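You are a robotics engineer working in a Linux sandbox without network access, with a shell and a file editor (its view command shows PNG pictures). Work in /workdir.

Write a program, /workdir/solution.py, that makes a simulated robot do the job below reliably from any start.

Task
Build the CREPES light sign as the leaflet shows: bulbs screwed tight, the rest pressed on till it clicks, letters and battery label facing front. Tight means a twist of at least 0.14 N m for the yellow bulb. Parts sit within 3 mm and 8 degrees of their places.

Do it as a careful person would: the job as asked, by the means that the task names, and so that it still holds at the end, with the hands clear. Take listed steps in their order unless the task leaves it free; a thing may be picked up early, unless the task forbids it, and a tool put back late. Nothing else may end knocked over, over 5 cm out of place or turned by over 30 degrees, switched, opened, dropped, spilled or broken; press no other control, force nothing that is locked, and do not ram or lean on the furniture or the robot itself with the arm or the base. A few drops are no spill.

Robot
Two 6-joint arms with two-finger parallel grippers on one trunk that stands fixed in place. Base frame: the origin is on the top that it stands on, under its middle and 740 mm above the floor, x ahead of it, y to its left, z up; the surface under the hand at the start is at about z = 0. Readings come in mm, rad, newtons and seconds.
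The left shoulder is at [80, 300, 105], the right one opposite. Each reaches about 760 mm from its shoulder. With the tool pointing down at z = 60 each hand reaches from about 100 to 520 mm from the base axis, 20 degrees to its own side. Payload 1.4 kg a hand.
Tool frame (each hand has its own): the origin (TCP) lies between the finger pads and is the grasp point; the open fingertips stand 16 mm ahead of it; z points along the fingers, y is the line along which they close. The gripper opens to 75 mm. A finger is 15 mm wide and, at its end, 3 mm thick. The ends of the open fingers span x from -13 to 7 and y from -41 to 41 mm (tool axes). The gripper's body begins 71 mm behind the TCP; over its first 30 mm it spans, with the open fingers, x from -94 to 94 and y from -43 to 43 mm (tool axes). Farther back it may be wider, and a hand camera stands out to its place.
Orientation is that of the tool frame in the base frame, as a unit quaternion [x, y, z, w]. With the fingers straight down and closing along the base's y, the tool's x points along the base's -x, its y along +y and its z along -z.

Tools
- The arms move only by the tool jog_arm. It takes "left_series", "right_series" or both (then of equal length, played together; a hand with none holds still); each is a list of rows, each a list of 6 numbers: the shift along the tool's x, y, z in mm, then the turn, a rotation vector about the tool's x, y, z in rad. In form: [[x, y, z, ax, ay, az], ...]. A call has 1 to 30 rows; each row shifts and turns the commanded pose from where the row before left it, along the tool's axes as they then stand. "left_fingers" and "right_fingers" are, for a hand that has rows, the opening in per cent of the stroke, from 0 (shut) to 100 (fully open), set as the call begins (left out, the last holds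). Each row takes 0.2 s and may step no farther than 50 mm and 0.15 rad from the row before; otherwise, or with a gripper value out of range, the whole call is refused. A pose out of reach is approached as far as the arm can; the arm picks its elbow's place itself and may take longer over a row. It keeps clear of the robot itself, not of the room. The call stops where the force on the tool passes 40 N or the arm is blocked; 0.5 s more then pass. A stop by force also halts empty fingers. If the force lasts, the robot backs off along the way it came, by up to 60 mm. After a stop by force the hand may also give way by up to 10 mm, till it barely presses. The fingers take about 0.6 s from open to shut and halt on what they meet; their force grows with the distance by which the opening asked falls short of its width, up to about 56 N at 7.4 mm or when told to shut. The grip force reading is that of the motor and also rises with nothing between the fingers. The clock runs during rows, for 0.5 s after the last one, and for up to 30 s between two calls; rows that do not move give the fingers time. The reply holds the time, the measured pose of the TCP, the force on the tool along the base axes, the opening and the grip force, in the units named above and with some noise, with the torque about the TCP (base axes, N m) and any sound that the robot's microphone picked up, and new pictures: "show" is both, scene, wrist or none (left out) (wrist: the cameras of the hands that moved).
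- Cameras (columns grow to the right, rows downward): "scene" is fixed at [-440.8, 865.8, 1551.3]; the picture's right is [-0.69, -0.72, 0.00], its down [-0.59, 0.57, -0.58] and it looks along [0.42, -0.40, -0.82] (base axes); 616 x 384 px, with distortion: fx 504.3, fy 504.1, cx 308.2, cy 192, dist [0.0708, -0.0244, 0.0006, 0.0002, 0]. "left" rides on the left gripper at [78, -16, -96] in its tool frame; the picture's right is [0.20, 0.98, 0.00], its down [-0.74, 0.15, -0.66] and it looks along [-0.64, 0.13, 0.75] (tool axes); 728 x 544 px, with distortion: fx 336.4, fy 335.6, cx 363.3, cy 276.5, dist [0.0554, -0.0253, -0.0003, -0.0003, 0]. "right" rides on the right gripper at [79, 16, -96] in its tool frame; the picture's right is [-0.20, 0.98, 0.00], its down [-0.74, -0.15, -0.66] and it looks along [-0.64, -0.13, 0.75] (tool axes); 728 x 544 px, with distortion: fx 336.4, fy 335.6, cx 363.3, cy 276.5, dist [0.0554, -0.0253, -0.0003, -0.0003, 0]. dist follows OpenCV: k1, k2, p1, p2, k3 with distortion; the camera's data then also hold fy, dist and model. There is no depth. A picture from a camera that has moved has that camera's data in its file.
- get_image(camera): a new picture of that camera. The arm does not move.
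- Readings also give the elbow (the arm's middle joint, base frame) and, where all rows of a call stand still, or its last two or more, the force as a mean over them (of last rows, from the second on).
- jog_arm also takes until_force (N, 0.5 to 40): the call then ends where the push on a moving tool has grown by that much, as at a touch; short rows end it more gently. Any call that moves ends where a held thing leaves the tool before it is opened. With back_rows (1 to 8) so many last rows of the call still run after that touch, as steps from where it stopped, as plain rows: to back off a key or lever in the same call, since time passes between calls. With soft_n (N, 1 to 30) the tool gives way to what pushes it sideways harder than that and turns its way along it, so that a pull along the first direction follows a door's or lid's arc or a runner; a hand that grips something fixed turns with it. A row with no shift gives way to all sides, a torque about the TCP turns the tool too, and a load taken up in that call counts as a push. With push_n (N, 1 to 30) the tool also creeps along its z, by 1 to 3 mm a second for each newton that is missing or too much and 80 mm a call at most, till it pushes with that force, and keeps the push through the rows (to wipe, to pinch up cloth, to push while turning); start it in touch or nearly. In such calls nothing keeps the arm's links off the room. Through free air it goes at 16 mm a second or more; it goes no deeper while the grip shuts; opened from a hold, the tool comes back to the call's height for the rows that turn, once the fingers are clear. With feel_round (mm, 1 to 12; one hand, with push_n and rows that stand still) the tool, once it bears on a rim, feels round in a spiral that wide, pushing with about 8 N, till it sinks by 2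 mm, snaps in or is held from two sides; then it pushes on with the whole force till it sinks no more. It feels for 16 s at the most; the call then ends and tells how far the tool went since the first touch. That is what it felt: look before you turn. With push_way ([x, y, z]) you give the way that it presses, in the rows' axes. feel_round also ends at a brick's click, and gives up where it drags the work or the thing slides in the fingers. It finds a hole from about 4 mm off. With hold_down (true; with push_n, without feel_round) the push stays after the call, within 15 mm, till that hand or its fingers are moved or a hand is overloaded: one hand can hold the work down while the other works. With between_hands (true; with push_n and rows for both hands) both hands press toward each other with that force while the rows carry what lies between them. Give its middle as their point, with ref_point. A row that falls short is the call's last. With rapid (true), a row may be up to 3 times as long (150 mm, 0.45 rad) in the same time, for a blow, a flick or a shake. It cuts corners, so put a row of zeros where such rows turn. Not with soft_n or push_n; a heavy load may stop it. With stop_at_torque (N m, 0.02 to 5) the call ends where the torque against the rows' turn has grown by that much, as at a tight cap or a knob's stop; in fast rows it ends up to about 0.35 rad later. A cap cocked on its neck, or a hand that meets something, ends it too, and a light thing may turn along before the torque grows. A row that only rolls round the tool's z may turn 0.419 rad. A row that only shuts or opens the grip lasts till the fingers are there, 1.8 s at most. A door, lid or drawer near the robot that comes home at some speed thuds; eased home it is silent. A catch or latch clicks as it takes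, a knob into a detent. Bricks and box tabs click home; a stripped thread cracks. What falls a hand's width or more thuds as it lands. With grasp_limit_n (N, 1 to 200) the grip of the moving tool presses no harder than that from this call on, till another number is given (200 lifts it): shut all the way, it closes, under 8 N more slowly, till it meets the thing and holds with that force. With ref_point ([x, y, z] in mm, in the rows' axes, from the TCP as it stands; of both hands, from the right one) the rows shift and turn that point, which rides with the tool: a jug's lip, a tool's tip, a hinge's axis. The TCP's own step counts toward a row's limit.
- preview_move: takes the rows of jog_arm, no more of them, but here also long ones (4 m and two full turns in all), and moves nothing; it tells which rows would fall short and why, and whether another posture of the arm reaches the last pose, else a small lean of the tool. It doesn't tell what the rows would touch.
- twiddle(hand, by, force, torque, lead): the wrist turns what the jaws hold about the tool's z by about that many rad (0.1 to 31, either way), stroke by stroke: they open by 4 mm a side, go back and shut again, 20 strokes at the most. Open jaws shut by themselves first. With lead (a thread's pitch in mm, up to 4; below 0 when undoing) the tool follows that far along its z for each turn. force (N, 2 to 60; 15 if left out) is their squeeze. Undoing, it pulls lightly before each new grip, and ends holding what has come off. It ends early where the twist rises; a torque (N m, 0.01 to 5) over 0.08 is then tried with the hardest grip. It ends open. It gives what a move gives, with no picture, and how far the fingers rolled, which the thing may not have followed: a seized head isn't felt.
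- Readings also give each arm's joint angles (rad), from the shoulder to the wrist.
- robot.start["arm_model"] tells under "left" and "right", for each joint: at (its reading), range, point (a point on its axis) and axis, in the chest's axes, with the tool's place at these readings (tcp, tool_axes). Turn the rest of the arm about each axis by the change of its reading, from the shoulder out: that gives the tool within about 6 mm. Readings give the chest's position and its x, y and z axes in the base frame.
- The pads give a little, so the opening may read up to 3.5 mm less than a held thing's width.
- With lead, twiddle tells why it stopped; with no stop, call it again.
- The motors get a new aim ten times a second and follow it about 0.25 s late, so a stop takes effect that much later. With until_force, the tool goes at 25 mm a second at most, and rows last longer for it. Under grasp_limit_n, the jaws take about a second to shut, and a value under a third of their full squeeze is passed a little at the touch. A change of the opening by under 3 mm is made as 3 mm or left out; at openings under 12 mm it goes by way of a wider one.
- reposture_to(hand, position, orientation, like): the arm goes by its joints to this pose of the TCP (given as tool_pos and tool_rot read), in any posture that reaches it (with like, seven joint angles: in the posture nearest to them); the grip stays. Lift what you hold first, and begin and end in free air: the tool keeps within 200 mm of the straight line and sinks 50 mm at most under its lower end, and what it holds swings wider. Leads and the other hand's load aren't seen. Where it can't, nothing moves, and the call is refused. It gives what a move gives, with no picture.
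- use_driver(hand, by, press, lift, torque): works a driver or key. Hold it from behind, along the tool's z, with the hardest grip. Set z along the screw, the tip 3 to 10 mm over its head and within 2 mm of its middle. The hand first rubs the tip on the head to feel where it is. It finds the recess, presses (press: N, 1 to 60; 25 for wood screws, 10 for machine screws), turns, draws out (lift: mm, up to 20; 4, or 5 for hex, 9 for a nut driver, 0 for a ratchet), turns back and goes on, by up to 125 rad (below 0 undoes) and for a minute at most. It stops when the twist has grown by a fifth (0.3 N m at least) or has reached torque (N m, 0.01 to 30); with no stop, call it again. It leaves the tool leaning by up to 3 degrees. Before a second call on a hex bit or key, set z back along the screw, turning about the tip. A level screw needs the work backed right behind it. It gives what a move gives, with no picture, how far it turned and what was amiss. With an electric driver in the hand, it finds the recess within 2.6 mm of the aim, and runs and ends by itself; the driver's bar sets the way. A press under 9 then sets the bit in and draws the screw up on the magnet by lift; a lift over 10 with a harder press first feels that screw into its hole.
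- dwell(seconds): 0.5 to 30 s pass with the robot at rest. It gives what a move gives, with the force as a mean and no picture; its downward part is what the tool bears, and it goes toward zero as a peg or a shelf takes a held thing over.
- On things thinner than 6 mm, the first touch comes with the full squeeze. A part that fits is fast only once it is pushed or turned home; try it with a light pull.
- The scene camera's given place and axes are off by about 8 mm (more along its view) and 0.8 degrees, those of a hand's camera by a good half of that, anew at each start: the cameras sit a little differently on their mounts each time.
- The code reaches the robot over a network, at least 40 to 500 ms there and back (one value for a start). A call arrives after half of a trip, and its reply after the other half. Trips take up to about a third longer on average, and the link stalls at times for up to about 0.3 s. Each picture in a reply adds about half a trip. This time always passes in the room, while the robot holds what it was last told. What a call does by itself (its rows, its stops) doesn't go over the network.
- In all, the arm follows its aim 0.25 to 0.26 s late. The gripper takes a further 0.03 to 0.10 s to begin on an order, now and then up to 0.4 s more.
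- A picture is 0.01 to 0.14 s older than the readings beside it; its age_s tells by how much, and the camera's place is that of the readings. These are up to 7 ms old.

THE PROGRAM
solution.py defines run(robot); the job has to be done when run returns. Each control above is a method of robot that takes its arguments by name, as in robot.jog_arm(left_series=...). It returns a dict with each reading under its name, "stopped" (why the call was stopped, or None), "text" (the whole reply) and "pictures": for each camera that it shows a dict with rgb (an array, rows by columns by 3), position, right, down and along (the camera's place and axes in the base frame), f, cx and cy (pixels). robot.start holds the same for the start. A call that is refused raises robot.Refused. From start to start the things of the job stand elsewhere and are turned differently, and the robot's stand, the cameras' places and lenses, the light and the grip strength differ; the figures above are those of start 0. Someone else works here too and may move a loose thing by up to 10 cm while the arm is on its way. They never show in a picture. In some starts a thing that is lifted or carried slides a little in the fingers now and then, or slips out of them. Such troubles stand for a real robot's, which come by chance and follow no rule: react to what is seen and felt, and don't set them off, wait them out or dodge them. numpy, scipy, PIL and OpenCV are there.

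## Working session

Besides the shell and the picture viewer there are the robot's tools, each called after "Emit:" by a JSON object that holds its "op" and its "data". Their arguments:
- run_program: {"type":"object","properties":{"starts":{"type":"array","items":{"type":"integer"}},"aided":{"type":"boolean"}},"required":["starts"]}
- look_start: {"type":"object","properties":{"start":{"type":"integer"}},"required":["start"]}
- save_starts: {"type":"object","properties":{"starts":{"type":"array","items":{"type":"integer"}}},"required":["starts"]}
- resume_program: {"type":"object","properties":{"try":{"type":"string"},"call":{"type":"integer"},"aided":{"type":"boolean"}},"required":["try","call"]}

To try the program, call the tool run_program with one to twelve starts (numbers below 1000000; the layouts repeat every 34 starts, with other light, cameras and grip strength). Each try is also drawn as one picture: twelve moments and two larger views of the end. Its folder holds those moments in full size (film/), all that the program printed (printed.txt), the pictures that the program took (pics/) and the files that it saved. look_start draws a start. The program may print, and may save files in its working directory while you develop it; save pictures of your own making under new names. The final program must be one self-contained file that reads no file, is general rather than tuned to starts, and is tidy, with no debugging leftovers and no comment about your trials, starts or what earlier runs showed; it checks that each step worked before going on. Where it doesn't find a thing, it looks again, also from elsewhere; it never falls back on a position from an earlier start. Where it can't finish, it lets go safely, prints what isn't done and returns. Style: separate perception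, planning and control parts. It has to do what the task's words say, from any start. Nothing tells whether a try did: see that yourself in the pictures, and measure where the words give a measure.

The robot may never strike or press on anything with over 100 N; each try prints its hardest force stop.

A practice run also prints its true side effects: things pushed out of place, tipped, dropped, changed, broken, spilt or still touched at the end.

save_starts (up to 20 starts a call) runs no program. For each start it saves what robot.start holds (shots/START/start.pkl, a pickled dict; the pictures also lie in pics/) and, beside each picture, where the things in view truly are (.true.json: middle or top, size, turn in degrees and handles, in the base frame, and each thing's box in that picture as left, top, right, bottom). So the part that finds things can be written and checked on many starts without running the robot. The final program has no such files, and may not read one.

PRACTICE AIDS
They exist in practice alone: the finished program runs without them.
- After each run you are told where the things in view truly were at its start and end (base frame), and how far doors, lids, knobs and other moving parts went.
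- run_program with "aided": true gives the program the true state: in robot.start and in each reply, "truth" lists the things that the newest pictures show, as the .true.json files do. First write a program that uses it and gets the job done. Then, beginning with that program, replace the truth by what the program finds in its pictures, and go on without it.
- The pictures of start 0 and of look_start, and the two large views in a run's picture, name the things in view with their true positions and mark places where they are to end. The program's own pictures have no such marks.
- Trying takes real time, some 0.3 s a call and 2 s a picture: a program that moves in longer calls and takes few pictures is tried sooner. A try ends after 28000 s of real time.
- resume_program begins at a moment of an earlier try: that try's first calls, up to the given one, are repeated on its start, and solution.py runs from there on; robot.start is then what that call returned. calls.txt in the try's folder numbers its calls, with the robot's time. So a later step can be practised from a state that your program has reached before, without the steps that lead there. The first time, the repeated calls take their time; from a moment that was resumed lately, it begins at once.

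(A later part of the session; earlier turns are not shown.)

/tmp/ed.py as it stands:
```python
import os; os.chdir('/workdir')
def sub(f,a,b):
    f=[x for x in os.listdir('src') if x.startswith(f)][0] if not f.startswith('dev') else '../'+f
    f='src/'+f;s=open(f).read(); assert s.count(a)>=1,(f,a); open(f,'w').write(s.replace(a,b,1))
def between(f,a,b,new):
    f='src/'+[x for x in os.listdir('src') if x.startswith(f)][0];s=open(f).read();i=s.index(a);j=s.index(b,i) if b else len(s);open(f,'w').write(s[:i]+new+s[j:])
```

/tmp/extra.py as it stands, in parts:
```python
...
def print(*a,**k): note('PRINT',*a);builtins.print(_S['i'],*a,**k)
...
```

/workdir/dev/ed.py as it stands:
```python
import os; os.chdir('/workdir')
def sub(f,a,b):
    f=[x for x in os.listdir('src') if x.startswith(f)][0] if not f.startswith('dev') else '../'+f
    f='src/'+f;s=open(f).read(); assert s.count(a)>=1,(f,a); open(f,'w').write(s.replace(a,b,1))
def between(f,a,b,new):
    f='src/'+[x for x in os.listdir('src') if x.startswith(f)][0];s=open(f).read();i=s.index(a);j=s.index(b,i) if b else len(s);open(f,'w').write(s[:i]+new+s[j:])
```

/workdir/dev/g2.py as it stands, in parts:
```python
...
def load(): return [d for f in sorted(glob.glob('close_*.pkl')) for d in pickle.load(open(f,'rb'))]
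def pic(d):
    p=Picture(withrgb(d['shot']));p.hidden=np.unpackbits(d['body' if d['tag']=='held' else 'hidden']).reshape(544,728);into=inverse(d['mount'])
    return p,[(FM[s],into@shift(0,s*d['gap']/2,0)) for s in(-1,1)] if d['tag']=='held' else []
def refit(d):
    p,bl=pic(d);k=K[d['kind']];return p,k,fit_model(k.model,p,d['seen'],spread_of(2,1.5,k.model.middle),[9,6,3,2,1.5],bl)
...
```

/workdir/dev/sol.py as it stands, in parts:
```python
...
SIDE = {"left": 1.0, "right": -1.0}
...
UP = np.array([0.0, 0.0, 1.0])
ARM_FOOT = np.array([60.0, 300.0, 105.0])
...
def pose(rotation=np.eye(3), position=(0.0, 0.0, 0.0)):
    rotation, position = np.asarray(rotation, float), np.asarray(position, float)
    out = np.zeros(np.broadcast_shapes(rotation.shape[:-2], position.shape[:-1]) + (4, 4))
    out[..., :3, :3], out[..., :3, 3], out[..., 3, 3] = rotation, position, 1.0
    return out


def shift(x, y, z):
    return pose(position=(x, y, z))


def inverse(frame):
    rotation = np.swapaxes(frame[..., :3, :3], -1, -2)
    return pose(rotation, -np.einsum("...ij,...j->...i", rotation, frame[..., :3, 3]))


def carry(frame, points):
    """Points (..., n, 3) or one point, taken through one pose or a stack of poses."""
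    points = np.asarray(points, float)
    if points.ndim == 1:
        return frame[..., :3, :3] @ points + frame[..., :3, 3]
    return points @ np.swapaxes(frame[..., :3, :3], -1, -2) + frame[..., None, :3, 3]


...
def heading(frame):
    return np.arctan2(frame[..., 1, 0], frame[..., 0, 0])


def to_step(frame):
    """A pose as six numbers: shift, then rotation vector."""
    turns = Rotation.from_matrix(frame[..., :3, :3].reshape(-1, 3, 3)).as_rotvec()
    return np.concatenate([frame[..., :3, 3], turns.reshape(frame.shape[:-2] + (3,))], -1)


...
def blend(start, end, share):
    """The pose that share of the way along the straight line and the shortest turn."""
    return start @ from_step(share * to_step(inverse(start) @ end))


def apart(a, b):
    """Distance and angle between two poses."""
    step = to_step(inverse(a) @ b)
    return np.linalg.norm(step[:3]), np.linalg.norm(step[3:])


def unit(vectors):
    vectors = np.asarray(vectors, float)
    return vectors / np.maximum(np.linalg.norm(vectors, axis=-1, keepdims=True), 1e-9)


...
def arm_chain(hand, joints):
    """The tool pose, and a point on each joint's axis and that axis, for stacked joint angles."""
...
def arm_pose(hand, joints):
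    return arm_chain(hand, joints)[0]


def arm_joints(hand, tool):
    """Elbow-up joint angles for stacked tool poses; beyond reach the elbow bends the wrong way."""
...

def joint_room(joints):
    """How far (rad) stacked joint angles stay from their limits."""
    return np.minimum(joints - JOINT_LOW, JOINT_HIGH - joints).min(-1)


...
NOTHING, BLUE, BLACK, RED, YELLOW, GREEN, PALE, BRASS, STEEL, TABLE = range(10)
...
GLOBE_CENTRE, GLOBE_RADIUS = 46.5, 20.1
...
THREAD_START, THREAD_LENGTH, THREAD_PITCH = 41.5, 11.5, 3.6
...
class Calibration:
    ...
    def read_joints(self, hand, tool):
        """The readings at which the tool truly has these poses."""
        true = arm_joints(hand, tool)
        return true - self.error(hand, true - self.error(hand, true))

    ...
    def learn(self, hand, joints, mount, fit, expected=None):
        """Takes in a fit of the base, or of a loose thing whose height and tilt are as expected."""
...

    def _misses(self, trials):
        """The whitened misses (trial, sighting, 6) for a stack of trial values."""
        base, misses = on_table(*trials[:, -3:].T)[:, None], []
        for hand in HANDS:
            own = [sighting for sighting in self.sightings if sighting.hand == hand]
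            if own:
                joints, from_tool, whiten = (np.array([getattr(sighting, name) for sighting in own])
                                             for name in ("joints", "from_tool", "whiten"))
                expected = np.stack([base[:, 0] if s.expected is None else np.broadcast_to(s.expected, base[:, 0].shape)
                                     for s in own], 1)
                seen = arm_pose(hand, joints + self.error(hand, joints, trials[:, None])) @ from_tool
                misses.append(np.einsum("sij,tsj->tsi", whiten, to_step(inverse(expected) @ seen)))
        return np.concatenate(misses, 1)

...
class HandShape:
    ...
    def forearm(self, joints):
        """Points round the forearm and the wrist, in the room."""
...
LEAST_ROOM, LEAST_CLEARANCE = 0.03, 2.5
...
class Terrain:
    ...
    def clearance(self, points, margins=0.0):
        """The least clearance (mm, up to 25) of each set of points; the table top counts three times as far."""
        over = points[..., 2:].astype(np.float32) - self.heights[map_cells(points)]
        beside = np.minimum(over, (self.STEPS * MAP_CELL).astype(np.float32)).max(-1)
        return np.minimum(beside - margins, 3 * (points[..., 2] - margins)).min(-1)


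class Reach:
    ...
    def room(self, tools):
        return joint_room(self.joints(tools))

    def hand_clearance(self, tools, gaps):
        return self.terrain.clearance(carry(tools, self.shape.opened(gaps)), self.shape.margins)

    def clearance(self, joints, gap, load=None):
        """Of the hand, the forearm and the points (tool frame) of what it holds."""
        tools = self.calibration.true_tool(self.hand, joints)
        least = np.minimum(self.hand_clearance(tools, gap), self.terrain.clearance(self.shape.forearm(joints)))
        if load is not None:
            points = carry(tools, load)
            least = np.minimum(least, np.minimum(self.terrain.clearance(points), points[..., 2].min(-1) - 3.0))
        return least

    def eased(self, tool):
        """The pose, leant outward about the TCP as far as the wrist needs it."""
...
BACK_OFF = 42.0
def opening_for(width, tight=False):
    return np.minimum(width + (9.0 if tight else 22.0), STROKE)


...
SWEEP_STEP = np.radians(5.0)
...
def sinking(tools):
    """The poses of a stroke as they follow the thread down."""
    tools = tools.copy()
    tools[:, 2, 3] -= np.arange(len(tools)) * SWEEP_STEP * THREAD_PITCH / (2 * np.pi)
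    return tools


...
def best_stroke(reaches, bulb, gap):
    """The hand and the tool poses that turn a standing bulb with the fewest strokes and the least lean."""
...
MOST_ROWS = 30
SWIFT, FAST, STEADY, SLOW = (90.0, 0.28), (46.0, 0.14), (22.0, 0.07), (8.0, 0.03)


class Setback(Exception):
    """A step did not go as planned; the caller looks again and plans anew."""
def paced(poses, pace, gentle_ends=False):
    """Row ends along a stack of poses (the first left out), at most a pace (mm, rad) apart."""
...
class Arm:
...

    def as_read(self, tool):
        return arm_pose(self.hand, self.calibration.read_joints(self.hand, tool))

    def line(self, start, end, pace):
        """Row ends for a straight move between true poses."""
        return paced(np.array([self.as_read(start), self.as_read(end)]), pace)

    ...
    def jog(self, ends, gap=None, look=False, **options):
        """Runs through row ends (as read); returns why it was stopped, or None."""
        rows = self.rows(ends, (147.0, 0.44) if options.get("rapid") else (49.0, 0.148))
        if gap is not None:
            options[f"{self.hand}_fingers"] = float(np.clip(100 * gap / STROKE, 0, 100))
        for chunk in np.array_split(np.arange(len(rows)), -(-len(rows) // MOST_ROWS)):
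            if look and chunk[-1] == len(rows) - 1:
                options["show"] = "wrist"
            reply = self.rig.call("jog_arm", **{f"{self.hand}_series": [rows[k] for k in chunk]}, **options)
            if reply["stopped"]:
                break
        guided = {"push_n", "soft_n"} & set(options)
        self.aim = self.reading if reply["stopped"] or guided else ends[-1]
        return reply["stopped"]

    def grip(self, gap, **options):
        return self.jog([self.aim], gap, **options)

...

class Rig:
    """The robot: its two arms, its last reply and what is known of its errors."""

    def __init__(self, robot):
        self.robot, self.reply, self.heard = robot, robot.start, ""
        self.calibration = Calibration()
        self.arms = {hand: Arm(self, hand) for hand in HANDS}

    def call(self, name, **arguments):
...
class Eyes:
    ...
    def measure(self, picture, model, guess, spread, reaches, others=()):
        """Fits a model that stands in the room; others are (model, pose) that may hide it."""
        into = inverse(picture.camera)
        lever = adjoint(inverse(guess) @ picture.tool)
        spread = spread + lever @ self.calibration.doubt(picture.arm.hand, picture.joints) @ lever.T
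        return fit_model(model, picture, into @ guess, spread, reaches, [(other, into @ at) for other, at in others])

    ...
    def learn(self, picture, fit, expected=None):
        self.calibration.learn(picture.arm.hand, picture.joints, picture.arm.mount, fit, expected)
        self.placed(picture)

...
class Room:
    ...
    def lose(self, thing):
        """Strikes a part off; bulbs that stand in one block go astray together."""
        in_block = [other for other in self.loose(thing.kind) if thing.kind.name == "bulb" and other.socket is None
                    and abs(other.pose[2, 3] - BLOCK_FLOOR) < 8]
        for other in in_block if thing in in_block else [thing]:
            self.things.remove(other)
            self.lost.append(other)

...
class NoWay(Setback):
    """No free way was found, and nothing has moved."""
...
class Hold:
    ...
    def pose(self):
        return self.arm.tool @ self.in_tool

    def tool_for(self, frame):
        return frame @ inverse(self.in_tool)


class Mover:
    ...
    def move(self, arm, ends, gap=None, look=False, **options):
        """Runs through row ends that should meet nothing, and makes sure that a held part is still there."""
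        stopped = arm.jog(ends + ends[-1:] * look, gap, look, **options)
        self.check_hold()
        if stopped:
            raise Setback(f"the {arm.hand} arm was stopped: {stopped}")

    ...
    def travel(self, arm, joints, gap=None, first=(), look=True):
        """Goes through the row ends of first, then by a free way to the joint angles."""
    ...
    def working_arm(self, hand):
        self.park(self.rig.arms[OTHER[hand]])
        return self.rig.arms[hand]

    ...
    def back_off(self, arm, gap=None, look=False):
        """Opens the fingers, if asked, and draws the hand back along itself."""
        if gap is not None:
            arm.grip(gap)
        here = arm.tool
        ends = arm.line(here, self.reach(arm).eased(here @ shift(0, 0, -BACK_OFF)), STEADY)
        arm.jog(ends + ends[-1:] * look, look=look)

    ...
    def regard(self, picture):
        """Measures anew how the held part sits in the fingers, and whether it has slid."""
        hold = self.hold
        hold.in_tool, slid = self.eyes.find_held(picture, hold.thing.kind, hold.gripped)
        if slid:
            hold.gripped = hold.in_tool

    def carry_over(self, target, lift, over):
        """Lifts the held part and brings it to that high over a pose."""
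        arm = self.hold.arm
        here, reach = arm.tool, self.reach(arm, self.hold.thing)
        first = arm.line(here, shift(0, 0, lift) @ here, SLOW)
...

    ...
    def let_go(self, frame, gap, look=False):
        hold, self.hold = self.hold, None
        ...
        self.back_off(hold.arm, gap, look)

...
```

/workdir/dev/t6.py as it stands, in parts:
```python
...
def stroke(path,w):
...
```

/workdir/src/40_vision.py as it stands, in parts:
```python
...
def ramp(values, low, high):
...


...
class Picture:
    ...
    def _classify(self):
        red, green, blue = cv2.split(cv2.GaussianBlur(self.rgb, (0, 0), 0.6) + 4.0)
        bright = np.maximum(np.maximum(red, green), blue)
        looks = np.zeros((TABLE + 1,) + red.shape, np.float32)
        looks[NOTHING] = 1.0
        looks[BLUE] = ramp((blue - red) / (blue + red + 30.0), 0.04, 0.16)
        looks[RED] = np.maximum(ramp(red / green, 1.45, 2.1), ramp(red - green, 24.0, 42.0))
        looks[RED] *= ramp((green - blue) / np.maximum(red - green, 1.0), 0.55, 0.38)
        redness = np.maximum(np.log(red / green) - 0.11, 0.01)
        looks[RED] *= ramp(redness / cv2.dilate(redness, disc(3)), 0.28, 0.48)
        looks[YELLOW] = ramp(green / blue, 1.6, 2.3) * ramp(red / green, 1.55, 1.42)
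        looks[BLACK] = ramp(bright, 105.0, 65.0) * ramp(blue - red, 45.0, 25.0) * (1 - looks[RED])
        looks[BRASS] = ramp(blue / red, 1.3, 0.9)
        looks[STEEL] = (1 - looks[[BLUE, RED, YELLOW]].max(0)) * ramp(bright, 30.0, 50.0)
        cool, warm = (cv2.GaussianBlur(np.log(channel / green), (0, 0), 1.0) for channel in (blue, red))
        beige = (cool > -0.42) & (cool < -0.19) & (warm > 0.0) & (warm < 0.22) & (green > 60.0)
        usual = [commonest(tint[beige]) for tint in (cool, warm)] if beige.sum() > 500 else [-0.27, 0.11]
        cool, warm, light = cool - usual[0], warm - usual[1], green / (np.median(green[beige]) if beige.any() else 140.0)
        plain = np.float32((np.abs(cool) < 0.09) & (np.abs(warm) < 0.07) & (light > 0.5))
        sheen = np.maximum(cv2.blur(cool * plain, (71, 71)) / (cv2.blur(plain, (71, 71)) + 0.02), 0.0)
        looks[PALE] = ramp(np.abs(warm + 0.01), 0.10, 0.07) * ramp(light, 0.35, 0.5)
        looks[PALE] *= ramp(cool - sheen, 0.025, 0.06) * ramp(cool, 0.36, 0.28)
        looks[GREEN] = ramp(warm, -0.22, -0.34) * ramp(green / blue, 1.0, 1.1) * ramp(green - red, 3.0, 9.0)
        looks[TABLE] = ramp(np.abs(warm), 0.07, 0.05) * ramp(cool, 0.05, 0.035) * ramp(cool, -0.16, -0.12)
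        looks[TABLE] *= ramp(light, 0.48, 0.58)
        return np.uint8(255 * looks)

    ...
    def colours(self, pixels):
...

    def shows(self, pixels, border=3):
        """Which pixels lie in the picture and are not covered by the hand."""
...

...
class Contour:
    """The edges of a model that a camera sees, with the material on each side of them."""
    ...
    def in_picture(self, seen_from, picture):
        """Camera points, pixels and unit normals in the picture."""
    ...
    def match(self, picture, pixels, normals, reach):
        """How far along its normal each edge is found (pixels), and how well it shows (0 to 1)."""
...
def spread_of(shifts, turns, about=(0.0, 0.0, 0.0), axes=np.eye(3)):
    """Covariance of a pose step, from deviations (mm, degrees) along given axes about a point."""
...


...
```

View /workdir/pics/a.png

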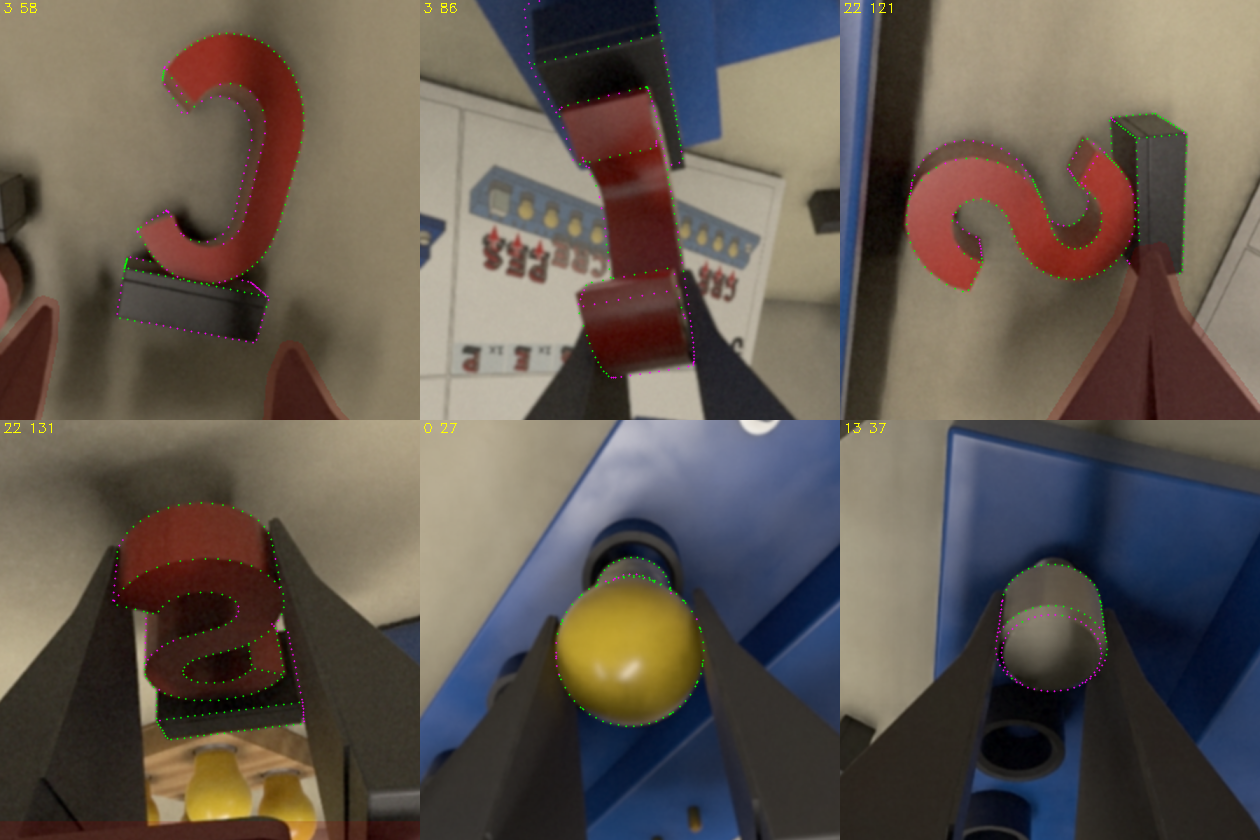

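```bash
cd /workdir/dev; cat > /tmp/t.py <<'E'
import sys;sys.path.insert(0,'/workdir/dev')
from g2 import *
D=load()
for a in ('3:58','3:86','13:37'):
    d=[d for d in D if d['run'][9:]+':'+str(d['i'])==a][0];p,k,f=refit(d);c=Contour(k.model,f.seen_from,p,pic(d)[1]);_,px,n=c.in_picture(f.seen_from,p);off,st=c.match(p,px,n,3)
    print(a,'table',np.median(p.rgb[p.looks[TABLE]>128],0))
    bad=np.flatnonzero(((st<.15)|(abs(off)>1.5))&c.rim&p.shows(px))
    for i in bad[::max(1,len(bad)//9)]: print('  ',c.inner[i],c.outer[i],c.points[i].round(),'off %.1f st %.2f'%(off[i],st[i]),*[p.colours((px[i]+s*n[i])[None,None])[0,0].round() for s in(-5,-2,2,5)])
E
python3 /tmp/t.py
```

```text
3:58 table [127.27 113.07  85.18]
   2 0 [-24. -14.  17.] off 0.1 st 0.08 [21. 14.  8.] [18. 10.  4.] [10.  7.  2.] [13. 10.  4.]
   2 0 [ 1. 15.  0.] off 0.2 st 0.10 [37. 34. 30.] [34. 32. 27.] [46. 42. 30.] [47. 40. 29.]
   2 0 [25. 14.  1.] off -1.2 st 0.12 [56. 51. 46.] [55. 51. 46.] [44. 38. 29.] [37. 32. 22.]
   2 0 [-25.  -1.  17.] off -4.3 st 0.09 [17. 14.  8.] [23. 18. 11.] [22. 17.  9.] [28. 23. 14.]
   2 0 [-25.  15.  16.] off -0.2 st 0.14 [23. 20. 17.] [26. 23. 18.] [64. 57. 42.] [66. 58. 43.]
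   3 0 [ 18. -10.  32.] off -2.4 st 0.78 [121.  52.  44.] [88. 58. 43.] [64. 57. 44.] [79. 70. 54.]
   3 0 [14.  4. 36.] off -5.5 st 0.00 [80. 53. 38.] [59. 45. 32.] [58. 49. 38.] [65. 56. 44.]
   3 0 [ -8. -10.  33.] off -5.5 st 0.00 [63. 38. 25.] [53. 40. 27.] [46. 41. 30.] [51. 45. 34.]
   3 0 [-11. -10.  62.] off -3.8 st 0.02 [59. 37. 25.] [53. 35. 23.] [53. 45. 34.] [54. 47. 37.]
   3 0 [ 15. -10.  67.] off -3.1 st 0.11 [80. 50. 35.] [93. 77. 60.] [95. 84. 65.] [97. 86. 66.]
3:86 table [130.88 119.51  90.32]
   2 0 [-14. -15.   1.] off -0.6 st 0.13 [24. 23. 21.] [29. 27. 26.] [37. 47. 72.] [22. 42. 79.]
   2 0 [25. -1.  0.] off 2.1 st 0.05 [ 3.  7. 18.] [ 2.  5. 16.] [ 1.  4. 18.] [ 2.  8. 22.]
   2 0 [19. 15. 17.] off -2.8 st 0.12 [20. 18. 17.] [25. 29. 39.] [27. 35. 55.] [29. 37. 57.]
   2 0 [25. 15.  4.] off -4.6 st 0.16 [13. 17. 29.] [21. 31. 50.] [22. 31. 52.] [23. 32. 53.]
   3 0 [-2. 10. 87.] off -3.7 st 0.29 [30. 14. 10.] [25. 12.  8.] [19. 15.  9.] [20. 16. 10.]
   3 0 [-5. -9. 86.] off -4.5 st 0.00 [40. 31. 25.] [76. 71. 62.] [137. 131. 115.] [166. 157. 137.]
   3 2 [ -6. -10.  17.] off -4.5 st 0.00 [93. 35. 29.] [100.  65.  53.] [82. 73. 58.] [23. 20. 17.]
   3 2 [19. -1. 24.] off 0.2 st 0.04 [73. 31. 28.] [40.  7.  9.] [6. 0. 2.] [3. 2. 1.]
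   3 0 [ 6. 10. 29.] off -5.1 st 0.00 [75. 30. 25.] [76. 31. 26.] [69. 30. 30.] [61. 48. 58.]
   3 3 [ 11. -10.  70.] off -3.2 st 0.26 [68. 33. 27.] [79. 52. 40.] [40. 24. 18.] [24. 15. 16.]
13:37 table [137.73 127.28 101.07]
   6 0 [14.  0. 20.] off -4.5 st 0.00 [21. 19. 13.] [16. 15. 10.] [1. 1. 1.] [1. 1. 2.]
   6 0 [14.  4. 20.] off -5.5 st 0.00 [21. 18. 13.] [17. 15. 12.] [1. 1. 4.] [1. 1. 3.]
   6 0 [12.  7. 20.] off -5.3 st 0.00 [20. 18. 12.] [18. 16. 13.] [2. 3. 8.] [2. 4. 9.]
   6 0 [10. 10. 20.] off -4.5 st 0.00 [19. 17. 12.] [16. 17. 20.] [ 2.  4. 13.] [ 2.  5. 12.]
   6 0 [ 7. 12. 20.] off -5.5 st 0.00 [24. 21. 16.] [20. 18. 14.] [13. 12. 11.] [14. 12. 11.]
   6 0 [  5. -13.  20.] off -4.3 st 0.69 [34. 32. 26.] [1. 1. 2.] [22. 22. 25.] [24. 21. 17.]
   6 0 [  9. -11.  20.] off -3.3 st 0.21 [31. 29. 23.] [10. 10. 12.] [ 7. 13. 28.] [ 7. 14. 29.]
   6 0 [12. -7. 20.] off -5.2 st 0.00 [19. 16. 11.] [18. 17. 16.] [1. 1. 3.] [1. 1. 2.]
   6 0 [14. -4. 20.] off -5.5 st 0.00 [14. 12.  7.] [12. 11.  7.] [2. 1. 2.] [2. 1. 3.]
```

```bash
cd /workdir/dev; cat > /tmp/e.py <<'E'
import sys;sys.path.insert(0,'/workdir/dev')
from ed import *
sub('40','''        looks[BLACK] = ramp(bright, 105.0, 65.0) * ramp(blue - red, 45.0, 25.0) * (1 - looks[RED])
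''','')
sub('40','ramp(bright, 30.0, 50.0)','ramp(bright, 14.0, 28.0)')
sub('40','''        looks[GREEN] =''','''        looks[BLACK] = ramp(bright, 105.0, 65.0) * ramp(blue - red, 45.0, 25.0) * (1 - looks[RED])
        looks[BLACK] *= 0.52 + 0.48 * ramp(cool, 0.04, 0.12) * ramp(cool, 0.65, 0.45)
        looks[GREEN] =''')
E
python3 /tmp/e.py; cd /workdir/dev;python3 g2.py 2>&1 | cut -c1-220; head -30 s4.py | cut -c1-200
```

```text
C held 13:117=0.63 3:62=0.57 3:70=0.95 3:84=0.57 3:85=0.49 3:86=0.45 3:87=0.50 3:88=0.53 3:89=0.56 3:92=0.59 3:93=0.57 3:94=0.57 3:95=0.58 3:96=0.58
C sight 13:114=0.77 13:121=0.72 3:58=0.58 3:66=0.78 3:75=0.49 3:80=0.53
E held 22:62=0.91 22:71=0.77 22:72=0.71 22:73=0.70 22:74=0.73 22:75=0.72
E sight 22:59=0.58 22:67=0.71
P held 22:33=0.71 22:42=0.90 22:50=0.80 22:51=0.77 22:52=0.79
P sight 22:23=0.86 22:28=0.68 22:37=0.85 22:47=0.65
R held 1:29=0.68 1:37=0.75 1:45=0.69 1:46=0.74 1:47=0.68
R sight 1:25=0.80 1:34=0.65 1:42=0.95
S held 22:131=0.76
S sight 22:121=0.71 22:126=0.66 22:135=0.69 22:139=0.72
battery held 13:54=0.77 13:63=0.92 13:74=0.98 13:86=0.84 13:95=0.92 13:104=0.81 13:105=0.82 13:106=0.84 13:107=0.84
battery sight 13:45=0.72 13:50=0.89 13:58=1.00 13:68=0.95 13:70=0.99 13:78=0.15 13:81=0.92 13:90=1.00 13:99=0.86 13:100=0.83
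bulb held 0:25=0.90 0:26=0.89 0:27=0.88 0:28=0.87 0:29=0.87 5:28=0.69 5:29=0.70 5:30=0.66
bulb sight 0:21=0.82 5:23=1.00
knob held 13:25=0.72 13:35=0.73 13:36=0.62 13:37=0.63 13:38=0.62 3:26=0.78 3:27=0.71 3:28=0.87 3:29=0.72 3:30=0.81
knob sight 13:22=0.82 13:30=0.82 3:23=0.82
from s1 import *
ims=[]
for s in sys.argv[1:]:
    rig,eyes,P,log=replay('008_start'+s,15)
    T=layout(int(s));b=[t for t in T if 'sign base' in t['name']][0];G=rig.calibration.base@inverse(on_table(*b['centre'][:2],np.radians(b['yaw'])))
    H=truemap(T,G)[::2,::2];out=[]
    for p in P:
        room=Room(rig.calibration,eyes.base);e=eyes.empty_space(eyes.placed(p),[]);room.carve(p,e);out.append((((H>60)&(room.ceiling<=45)).sum(),p,e))
    out.sort(key=lambda o:-o[0]);print([(o[0],o[1].i) for o in out[:5]])
    for n,p,e in out[:1]:
        im=np.uint8(p.rgb[...,::-1]);v=im.copy();v[e>0]=v[e>0]*.5+[0,110,0];ims+=[im[:435],v[:435]]
mont(ims,2,scale=.7)
```

```bash
cd /workdir/dev; cat > /tmp/e.py <<'E'
import sys;sys.path.insert(0,'/workdir/dev')
from ed import *
# ---- rig
sub('70','''SWIFT, FAST, STEADY, SLOW = (90.0, 0.28), (46.0, 0.14), (22.0, 0.07), (8.0, 0.03)
''','''SWIFT, FAST, STEADY, SLOW = (90.0, 0.28), (46.0, 0.14), (22.0, 0.07), (8.0, 0.03)
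# How far a joint's aim runs ahead before it follows (rad), and how hard it then presses (N m per rad).
SLACK, STIFFNESS = np.radians([0.1, 0.4, 0.4, 0.3, 0.4, 0.2]), np.array([330.0, 330.0, 330.0, 13.0, 13.0, 13.0])
''')
sub('70','''    def as_read(self, tool):
        return arm_pose(self.hand, self.calibration.read_joints(self.hand, tool))
''','''    def joints_for(self, tool):
        return self.calibration.read_joints(self.hand, tool)

    def as_read(self, tool):
        return arm_pose(self.hand, self.joints_for(tool))

    def astray(self, end):
        """Whether the tool is farther from a row end than the joints' slack explains."""
        distance, angle = apart(self.reading, end)
        return distance > 9.0 or angle > 0.06
''')
between('70','''            if reply["stopped"]:
                break''','    def grip(','''            halted = reply["stopped"] or next((key for key in reply if "out of reach" in key), None)
            if halted:
                self.aim = self.reading
                return reply["stopped"] or (halted if self.astray(ends[-1]) else None)
        self.aim = ends[-1]
        return None

''')
sub('70','''class Rig:''','''class Descent:
    """Comes down to tool poses the same way each time, so that the joints' slack repeats and can be allowed for."""

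    def __init__(self, arm, tool):
        back = arm.joints_for(shift(0, 0, 7.0) @ tool) - arm.joints_for(tool)
        self.arm, self.back = arm, np.copysign(np.maximum(np.abs(back), 2.4 * SLACK), back)
        self.lag = -np.copysign(SLACK, back)

    def aim_for(self, tool, extra=0.0):
        return arm_pose(self.arm.hand, self.arm.joints_for(tool) + self.lag + extra)

    def hover(self, tool):
        """Goes to a pose in free air, takes a picture and notes how far the joints stay behind."""
        over, end = self.aim_for(tool, self.back), self.aim_for(tool)
        ends = paced(np.array([self.arm.aim, over]), (12.0, 0.04)) + [over] + paced(np.array([over, end]), (4.0, 0.03))
        stopped = self.arm.jog(ends + [end], look=True)
        self.lag = arm_joints(self.arm.hand, self.arm.aim) - self.arm.joints
        return stopped

    def sink(self, tool):
        return self.arm.jog(paced(np.array([self.arm.aim, self.aim_for(tool)]), (4.0, 0.03)))

    def bear(self, tool, point, force):
        """Aims so that the tool, held up at a pose, presses straight down at a point with that force."""
        _, points, axes = arm_chain(self.arm.hand, self.arm.joints_for(tool))
        torques = 1e-3 * np.sum(np.cross(point - points, -force * UP) * axes, -1)
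        start, end = self.arm.aim, self.aim_for(tool, torques / STIFFNESS)
        return self.arm.jog([blend(start, end, share) for share in (0.3, 0.6, 0.8, 1.0, 1.0)])


class Rig:''')
# ---- calibration
sub('45','''    def _misses(self''','''    def release_base(self):
        """The base has been moved: the sightings so far keep its old place, and the next one gives the new."""
        for sighting in self.sightings:
            sighting.expected = self.base if sighting.expected is None else sighting.expected

    def _misses(self''')
# ---- robot body
sub('10','''def joint_room(''','''def body_gap(hand, joints):
    """How far (mm) a hand stays from where the robot would halt it, to keep clear of its own foot and post."""
    tool, points, _ = arm_chain(hand, joints)
    offset = carry(tool, [-25.0, 0.0, -75.0]) - ARM_FOOT * [1, SIDE[hand], 0]
    foot = np.hypot(norm(offset[..., :2], axis=-1), np.maximum(offset[..., 2] - 80.0, 0.0))
    post = np.minimum(norm(points[..., 3:5, :2], axis=-1).min(-1), norm(tool[..., :2, 3], axis=-1))
    return np.minimum(foot - 175.0, post - 105.0)


def joint_room(''')
sub('60','''        return joint_room(self.joints(tools))
''','''        """How far (rad) the arm stays from its joints' limits, or as much from the robot's body."""
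        joints = self.joints(tools)
        return np.minimum(joint_room(joints), LEAST_ROOM + body_gap(self.hand, joints) / 300.0)
''')
sub('60','''self.terrain.clearance(self.shape.forearm(joints)))
''','''self.terrain.clearance(self.shape.forearm(joints)))
        least = np.minimum(least, body_gap(self.hand, joints))
''')
E
python3 /tmp/e.py; cd /workdir; sed -n 62,92p src/70*
```

```text
        return arm_pose(self.hand, self.joints_for(tool))

    def astray(self, end):
        """Whether the tool is farther from a row end than the joints' slack explains."""
        distance, angle = apart(self.reading, end)
        return distance > 9.0 or angle > 0.06

    def line(self, start, end, pace):
        """Row ends for a straight move between true poses."""
        return paced(np.array([self.as_read(start), self.as_read(end)]), pace)

    def way(self, joints, pace=FAST):
        """Row ends for a route given in joint angles."""
        return paced(arm_pose(self.hand, joints), pace, gentle_ends=True)

    def rows(self, ends, longest):
        """The rows that lead from the present aim through these poses."""
        rows = []
        for start, end in zip([self.aim] + ends, ends):
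            stops = [start] + paced(np.array([start, end]), longest)
            rows += [to_step(inverse(a) @ b).round(5).tolist() for a, b in zip(stops, stops[1:])]
        return rows

    def jog(self, ends, gap=None, look=False, **options):
        """Runs through row ends (as read); returns why it was stopped, or None."""
        rows = self.rows(ends, (147.0, 0.44) if options.get("rapid") else (49.0, 0.148))
        if gap is not None:
            options[f"{self.hand}_fingers"] = float(np.clip(100 * gap / STROKE, 0, 100))
        for chunk in np.array_split(np.arange(len(rows)), -(-len(rows) // MOST_ROWS)):
            if look and chunk[-1] == len(rows) - 1:
                options["show"] = "wrist"
```

```bash
cd /workdir; for r in 0 5 3 13 1 22; do echo -n "$r: "; grep -hE "  seat|locate NONE" runs/009_start$r/notes.txt | grep -oE "[01]\.[0-9]+/[0-9]+|NONE" | tr '\n' ' ' | cut -c1-330; echo; done; grep -h "  seat" runs/009_start22/notes.txt | head -12 | cut -c1-140
```

```text
0: 0.86/492 0.81/417 0.85/438 0.82/420 0.84/425 0.75/408 0.74/291 0.82/611 0.59/156 0.57/150 0.58/153 0.55/147 0.42/118 NONE 0.83/66 0.61/166 0.63/169 0.62/169 0.62/164 0.62/166 0.70/144 0.70/392 0.69/389 0.69/396 0.64/177 0.78/491 0.76/481 0.77/483 0.77/474 0.78/476 0.78/476 0.85/728 0.80/470 0.82/478 0.80/464 0.79/461 0.80/465 0.

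5: 0.74/436 0.73/424 0.75/430 0.65/316 0.74/308 0.80/584 0.74/335 0.75/340 0.74/335 0.74/335 0.74/321 0.75/343 0.76/335 0.73/323 0.75/324 0.75/336 0.73/327 0.72/315 0.74/332 0.74/335 0.76/338 0.74/332 0.73/328 0.75/335 0.72/315 0.76/339 0.76/337 0.77/334 0.72/333 0.74/328 0.73/331 0.75/325 0.75/333 0.75/335 0.68/447 0.67/449 0.68/4

3: 0.80/178 0.75/183 0.74/176 0.80/178 0.81/188 0.99/55 0.88/58 0.93/61 0.89/62 0.88/65 0.95/66 0.90/60 0.93/60 0.78/53 0.78/49 0.85/59 0.87/60 

13: 0.63/278 0.62/271 0.64/277 0.63/264 0.78/511 0.77/506 0.78/519 0.76/504 

1: 0.74/493 0.76/508 0.76/498 

22: 0.91/412 0.93/417 0.91/406 0.90/518 0.91/518 0.90/510 0.92/518 0.91/510 

50 193s   seat [ 1.   1.9 19.9  0.5  0.3  1.1] 0.91/412 TRUE [408.0, 18.0, 125.0] yaw -89.0 tilt 1
51 194s   seat [ 2.4  0.1 12.6 -0.3 -0.4 -0.6] 0.93/417 TRUE [407.0, 17.0, 118.0] yaw -91.0 tilt 0
52 196s   seat [ 0.4  0.1 16.7  0.   0.  -0.3] 0.91/406 TRUE [407.0, 19.0, 122.0] yaw -90.0 tilt 0
71 248s   seat [ 0.8 -3.7 19.8 -0.9 -0.   1. ] 0.90/518 TRUE [404.0, -45.0, 125.0] yaw -89.0 tilt 1
72 249s   seat [ 1.5 -0.8 13.  -0.1 -0.1 -0.2] 0.91/518 TRUE [406.0, -45.0, 119.0] yaw -90.0 tilt 0
73 251s   seat [-1.5  2.6 17.8  0.4  0.3 -0.3] 0.90/510 TRUE [409.0, -43.0, 123.0] yaw -90.0 tilt 0
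74 253s   seat [ 0.8 -0.9 11.6 -0.5 -0.4 -0.2] 0.92/518 TRUE [406.0, -45.0, 117.0] yaw -90.0 tilt 1
75 254s   seat [ 0.2  0.1 15.1  0.2 -0.   0.2] 0.91/510 TRUE [407.0, -44.0, 121.0] yaw -90.0 tilt 0
```

```bash
cd /workdir; cat > src/82_fitting.py <<'E'
# ----------------------------------------------------------------------------------------------
# Control: pressing parts home
# ----------------------------------------------------------------------------------------------

PUSHES = (18.0, 26.0, 33.0)
# Where to try a part that does not go in, in mm along and across the camera's line of sight.
NUDGES = ((0.0, 0.0), (1.6, 0.0), (-1.6, 0.0), (0.0, 1.6), (0.0, -1.6), (3.2, 0.0), (-3.2, 0.0))


class BaseAstray(Setback):
    """The sign's base is not where it was."""


class Fitter:
    """Lines a held part up with its seat on the base, lowers it and presses it till it clicks."""

    def __init__(self, mover):
        self.mover, self.rig, self.eyes, self.room = mover, mover.rig, mover.eyes, mover.room

    def locate(self, picture, seat):
        """A seat's pose as a picture shows it; if it shows too little of the base, as it is known."""
        hold, calibration = self.mover.hold, self.rig.calibration
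        others = [(thing.kind.model, thing.pose) for thing in self.room.things if thing.seat]
        others += [(hold.thing.kind.model, hold.pose)] if hold else []
        fit = self.eyes.measure(picture, self.eyes.base, calibration.base, spread_of(1.0, 0.2), [14, 9, 6, 3, 2, 1.5], others)
        if fit.support < 0.3 and fit.shown > 40:
            raise BaseAstray("the base is not where it was")
        distance, angle = apart(calibration.base @ seat.frame, picture.camera @ fit.seen_from @ seat.frame)
        if fit.support < 0.45 or fit.count < 25 or angle > 0.06:
            return calibration.base @ seat.frame
        if distance > 8.0:
            calibration.release_base()
        self.eyes.learn(picture, fit)
        self.room.follow_base()
        return picture.camera @ fit.seen_from @ seat.frame

    def goal(self, seat):
        """Looks at the held part and its seat; returns the pose that the part is to have there."""
        hold = self.mover.hold
        picture = self.eyes.picture(hold.arm)
        self.mover.regard(picture)
        goal = self.locate(picture, seat)
        if hold.thing.kind.round:
            goal = goal @ pose(turn(2, heading(inverse(goal) @ hold.pose)))
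        reach, tool = self.mover.reach(hold.arm, hold.thing), hold.tool_for(goal)
        if reach.room(tool) < -0.04 or reach.hand_clearance(tool, hold.grip.width) < -5.0:
            raise NoWay(f"the {hold.thing.kind.name} has slid too far in the fingers")
        return goal

    def approach(self, seat, target, lift):
        """Carries the held part to its seat, with a halt to look on the way down; returns its pose there."""
        self.mover.carry_over(target, lift, seat.lead + 42.0)
        goal = self.goal(seat)
        self.mover.carry_over(goal, 0.0, seat.lead + 11.0)
        return goal

    def align(self, seat, descent, goal):
        """Brings the held part just over its seat by eye; returns the pose that it is to have there."""
        hold = self.mover.hold
        for count in range(6):
            self.mover.checked(descent.hover(hold.tool_for(shift(0, 0, seat.lead + 4.0) @ goal)))
            goal = self.goal(seat)
            error, leeway = to_step(inverse(goal) @ hold.pose), 1.0 + 0.3 * count
            if np.hypot(*error[:2]) < 0.6 * leeway and norm(error[3:]) < 0.016 * leeway:
                return goal
        raise Setback(f"the {hold.thing.kind.name} could not be lined up")

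    def entries(self, seat, goal, depth, within):
        """Lowers the held part till it is that near its goal, trying round it; yields the descent each time it is."""
        hold = self.mover.hold
        descent = Descent(hold.arm, hold.tool_for(goal))
        for along, across in NUDGES:
            goal = self.align(seat, descent, goal)
            sight = unit((goal - hold.arm.tool @ hold.arm.mount)[:3, 3] * [1, 1, 0])
            nudged = shift(*along * sight + across * np.cross(UP, sight)) @ goal
            if along or across:
                self.mover.checked(descent.hover(hold.tool_for(shift(0, 0, seat.lead + 4.0) @ nudged), look=False))
            self.mover.checked(descent.sink(hold.tool_for(shift(0, 0, -depth) @ nudged)))
            if (hold.pose - goal)[2, 3] < within:
                yield descent, goal
            self.mover.checked(descent.sink(hold.tool_for(shift(0, 0, seat.lead + 8.0) @ nudged)))

    def press_home(self, seat, goal):
        """Presses the held part, which hangs over its seat, till it clicks, and lets go of it."""
        hold, self.rig.heard = self.mover.hold, ""
        for descent, goal in self.entries(seat, goal, 0.0, 0.55 * seat.lead):
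            tool = shift(0, 0, (goal - hold.pose)[2, 3]) @ hold.arm.tool
            for force in PUSHES:
                if self.rig.clicked or descent.bear(tool, (tool @ hold.in_tool)[:3, 3], force):
                    break
            descent.bear(tool, goal[:3, 3], 0.0)
            self.mover.checked(None)
            if self.rig.clicked:
                hold.thing.seated = True
                self.mover.let_go(goal, opening_for(hold.grip.width, True), seat)
                return
        raise Setback(f"the {hold.thing.kind.name} did not click home")
E
cat > src/85_screwing.py <<'E'
# ----------------------------------------------------------------------------------------------
# Control: screwing in a bulb
# ----------------------------------------------------------------------------------------------

STROKE_GAP = 2 * GLOBE_RADIUS + 17.0
# The squeeze (N) and the twist that ends a stroke (N m): for running the bulb down, and for making it tight.
SPINNING, TIGHTENING = (12.0, 0.2), (28.0, 0.33)


class Screwer:
    """Sets a bulb into its socket and turns it tight, stroke by stroke."""

    def __init__(self, fitter):
        self.fitter, self.mover = fitter, fitter.mover
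        self.rig, self.eyes, self.room = fitter.rig, fitter.eyes, fitter.room

    def set_in(self, seat, goal):
        """Stands the held bulb, which hangs over a socket, on its thread and lets go of it."""
        for _, goal in self.fitter.entries(seat, goal, 2.0, 3.5):
            self.mover.let_go(goal, STROKE_GAP, seat)
            return
        raise Setback("the bulb did not go into its socket")

    def inspect(self, arm, thing):
        """Measures a bulb in its socket; returns its pose and how far it has still to sink."""
        picture = self.eyes.picture(arm)
        socket = self.fitter.locate(picture, thing.seat)
        rise = self.eyes.find_globe(picture, socket, (thing.pose - socket)[2, 3])
        if rise is None:
            thing.seat, thing.dropped = None, True
            self.room.lose(thing)
            raise Setback("the bulb is not in its socket")
        thing.pose = socket @ shift(0, 0, rise)
        return thing.pose, rise + THREAD_LENGTH

    def screw_tight(self, thing):
        """Turns a bulb that stands in its socket till the twist rises, and checks that it has gone down."""
        reaches, planned = self.mover.reaches(thing), thing.pose
        hand, tools = best_stroke(reaches, planned, STROKE_GAP, [hand for hand, grip in thing.shunned if grip is None])
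        if len(tools) < 6:
            raise Setback("there is no room to turn the bulb")
        thing.shunned.append((hand, None))
        arm = self.mover.working_arm(hand)
        self.mover.travel(arm, reaches[hand].joints(reaches[hand].eased(tools[0] @ shift(0, 0, -BACK_OFF))), STROKE_GAP)
        found, left = self.inspect(arm, thing)
        tools, sunk = shift(*(found - planned)[:3, 3]) @ tools, 0.0
        self.mover.move(arm, arm.line(arm.tool, tools[0], (12.0, 0.04)))
        tight = False
        while not tight and sunk < left + 6.0:
            turned, twisted = self.turn(arm, sinking(tools, sunk, left), FAST, *SPINNING)
            sunk += turned * THREAD_PITCH / (2 * np.pi)
            if twisted or sunk > left + 1.5:
                turned, tight = self.turn(arm, sinking(tools, sunk, left), STEADY, *TIGHTENING, span=12)
                sunk += 0.2 + turned * THREAD_PITCH / (2 * np.pi)
        if tight and sunk < left - 4.0:
            self.turn(arm, sinking(tools, sunk, left)[::-1], FAST, TIGHTENING[0], 1.0)
        self.mover.back_off(arm, look=True)
        if self.inspect(arm, thing)[1] > 2.5 or not tight:
            raise Setback("the bulb has not turned tight")
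        thing.seated = True

    def turn(self, arm, stroke, pace, squeeze, twist, span=None):
        """Swings the open hand back, grips the globe, turns it and opens; returns the angle and if the twist rose."""
        nearest = np.argmin(norm(to_step(inverse(arm.tool) @ stroke)[:, 3:], axis=1))
        first = max(min(nearest, len(stroke) - span), 0) if span else 0
        if nearest > first:
            self.mover.move(arm, paced(arm.as_read(stroke[first:nearest + 1][::-1]), SWIFT, True), rapid=True)
        arm.grip(0.0, grasp_limit_n=squeeze)
        if abs(arm.gap - 2 * GLOBE_RADIUS + 1.0) > 5.0:
            self.mover.back_off(arm, STROKE_GAP)
            raise Setback("the bulb was not gripped")
        stopped = arm.jog(paced(arm.as_read(stroke[first:][:span]), pace, True), stop_at_torque=twist)
        reached = np.argmin(norm(to_step(inverse(arm.tool) @ stroke)[:, 3:], axis=1))
        arm.grip(STROKE_GAP)
        return (reached - first) * SWEEP_STEP, "torque" in (stopped or "")
E
grep -h "REPLY.*torque\|stopped" runs/009_start{0,5}/notes.txt | cut -c1-200 | sort | uniq -c | sort -rn | head -5; grep -h stroke runs/009_start5/notes.txt | head -12 | cut -c1-150; python3 - <<'E'
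import pickle
L=pickle.load(open('/workdir/runs/009_start5/log.pkl','rb'))
print({o['stopped'] for n,k,o in L if o.get('stopped')})
E
```

```text
      1 96 318s PRINT bulb 1: the right arm was stopped: stopped in row 7 (right hand): the arm was blocked (forearm on something outside); the commanded pose is now the measured one
      1 96 318s   REPLY the right forearm leant on something, up to 27 N | stops so far: 1 | stopped in row 7 (right hand): the arm was blocked (forearm on something outside); the commanded pose is now the me
      1 96 318s   REPLY stopped in row 3 (left hand): the torque grew by the amount asked; the commanded pose is now the measured one
      1 90 307s   REPLY stopped in row 3 (left hand): the torque grew by the amount asked; the commanded pose is now the measured one
      1 84 296s   REPLY stopped in row 3 (left hand): the torque grew by the amount asked; the commanded pose is now the measured one
40 183s   stroke 31 rest 1 deg off 1.8 tq [0.0, 0.09, 0.08] F [1.6, -0.7, 3.4] gf 12.50
45 199s   stroke 31 rest 1 deg off 2.3 tq [0.0, 0.06, 0.05] F [1.2, -1.5, 3.7] gf 13.40
50 216s   stroke 31 rest 1 deg off 2.0 tq [-0.11, 0.04, 0.03] F [2.4, -0.3, 1.8] gf 11.60
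55 232s   stroke 31 rest 1 deg off 2.6 tq [-0.01, 0.09, 0.03] F [0.7, -1.2, 4.3] gf 13.10
60 247s   stroke 31 rest 50 deg off 5.5 tq [0.03, 0.03, -0.06] F [-0.7, 1.0, 0.4] gf 12.30
66 263s   stroke 31 rest 137 deg off 5.5 tq [0.04, 0.08, -0.16] F [1.5, -0.3, 2.3] gf 12.90
72 274s   stroke 31 rest 137 deg off 6.3 tq [0.02, 0.05, -0.23] F [1.7, -0.1, 1.9] gf 12.90
78 285s   stroke 31 rest 136 deg off 6.0 tq [0.01, 0.03, -0.17] F [1.0, -0.4, 0.7] gf 11.90
84 296s   stroke 31 rest 135 deg off 7.1 tq [0.04, 0.01, -0.15] F [1.1, -0.7, 3.7] gf 12.60
90 307s   stroke 31 rest 136 deg off 5.2 tq [0.03, -0.01, -0.21] F [2.5, -1.0, 0.7] gf 12.60
96 318s   stroke 31 rest 139 deg off 5.7 tq [0.05, 0.0, -0.18] F [1.6, -0.7, 1.5] gf 12.90
102 328s   stroke 31 rest 136 deg off 6.2 tq [0.07, 0.05, -0.19] F [2.1, -0.8, 2.6] gf 12.70
{'stopped in row 4 (left hand): the held thing left the tool; the commanded pose is now the measured one', 'stopped in row 11 (left hand): the torque grew by the amount asked; the commanded pose is now the measured one', 'stopped in row 9 (left hand): the torque grew by the amount asked; the commanded pose is now the measured one', 'stopped in row 6 (left hand): the torque grew by the amount asked; the commanded pose is now the measured one', 'stopped in row 3 (left hand): the torque grew by the amount asked; the commanded pose is now the measured one'}
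```

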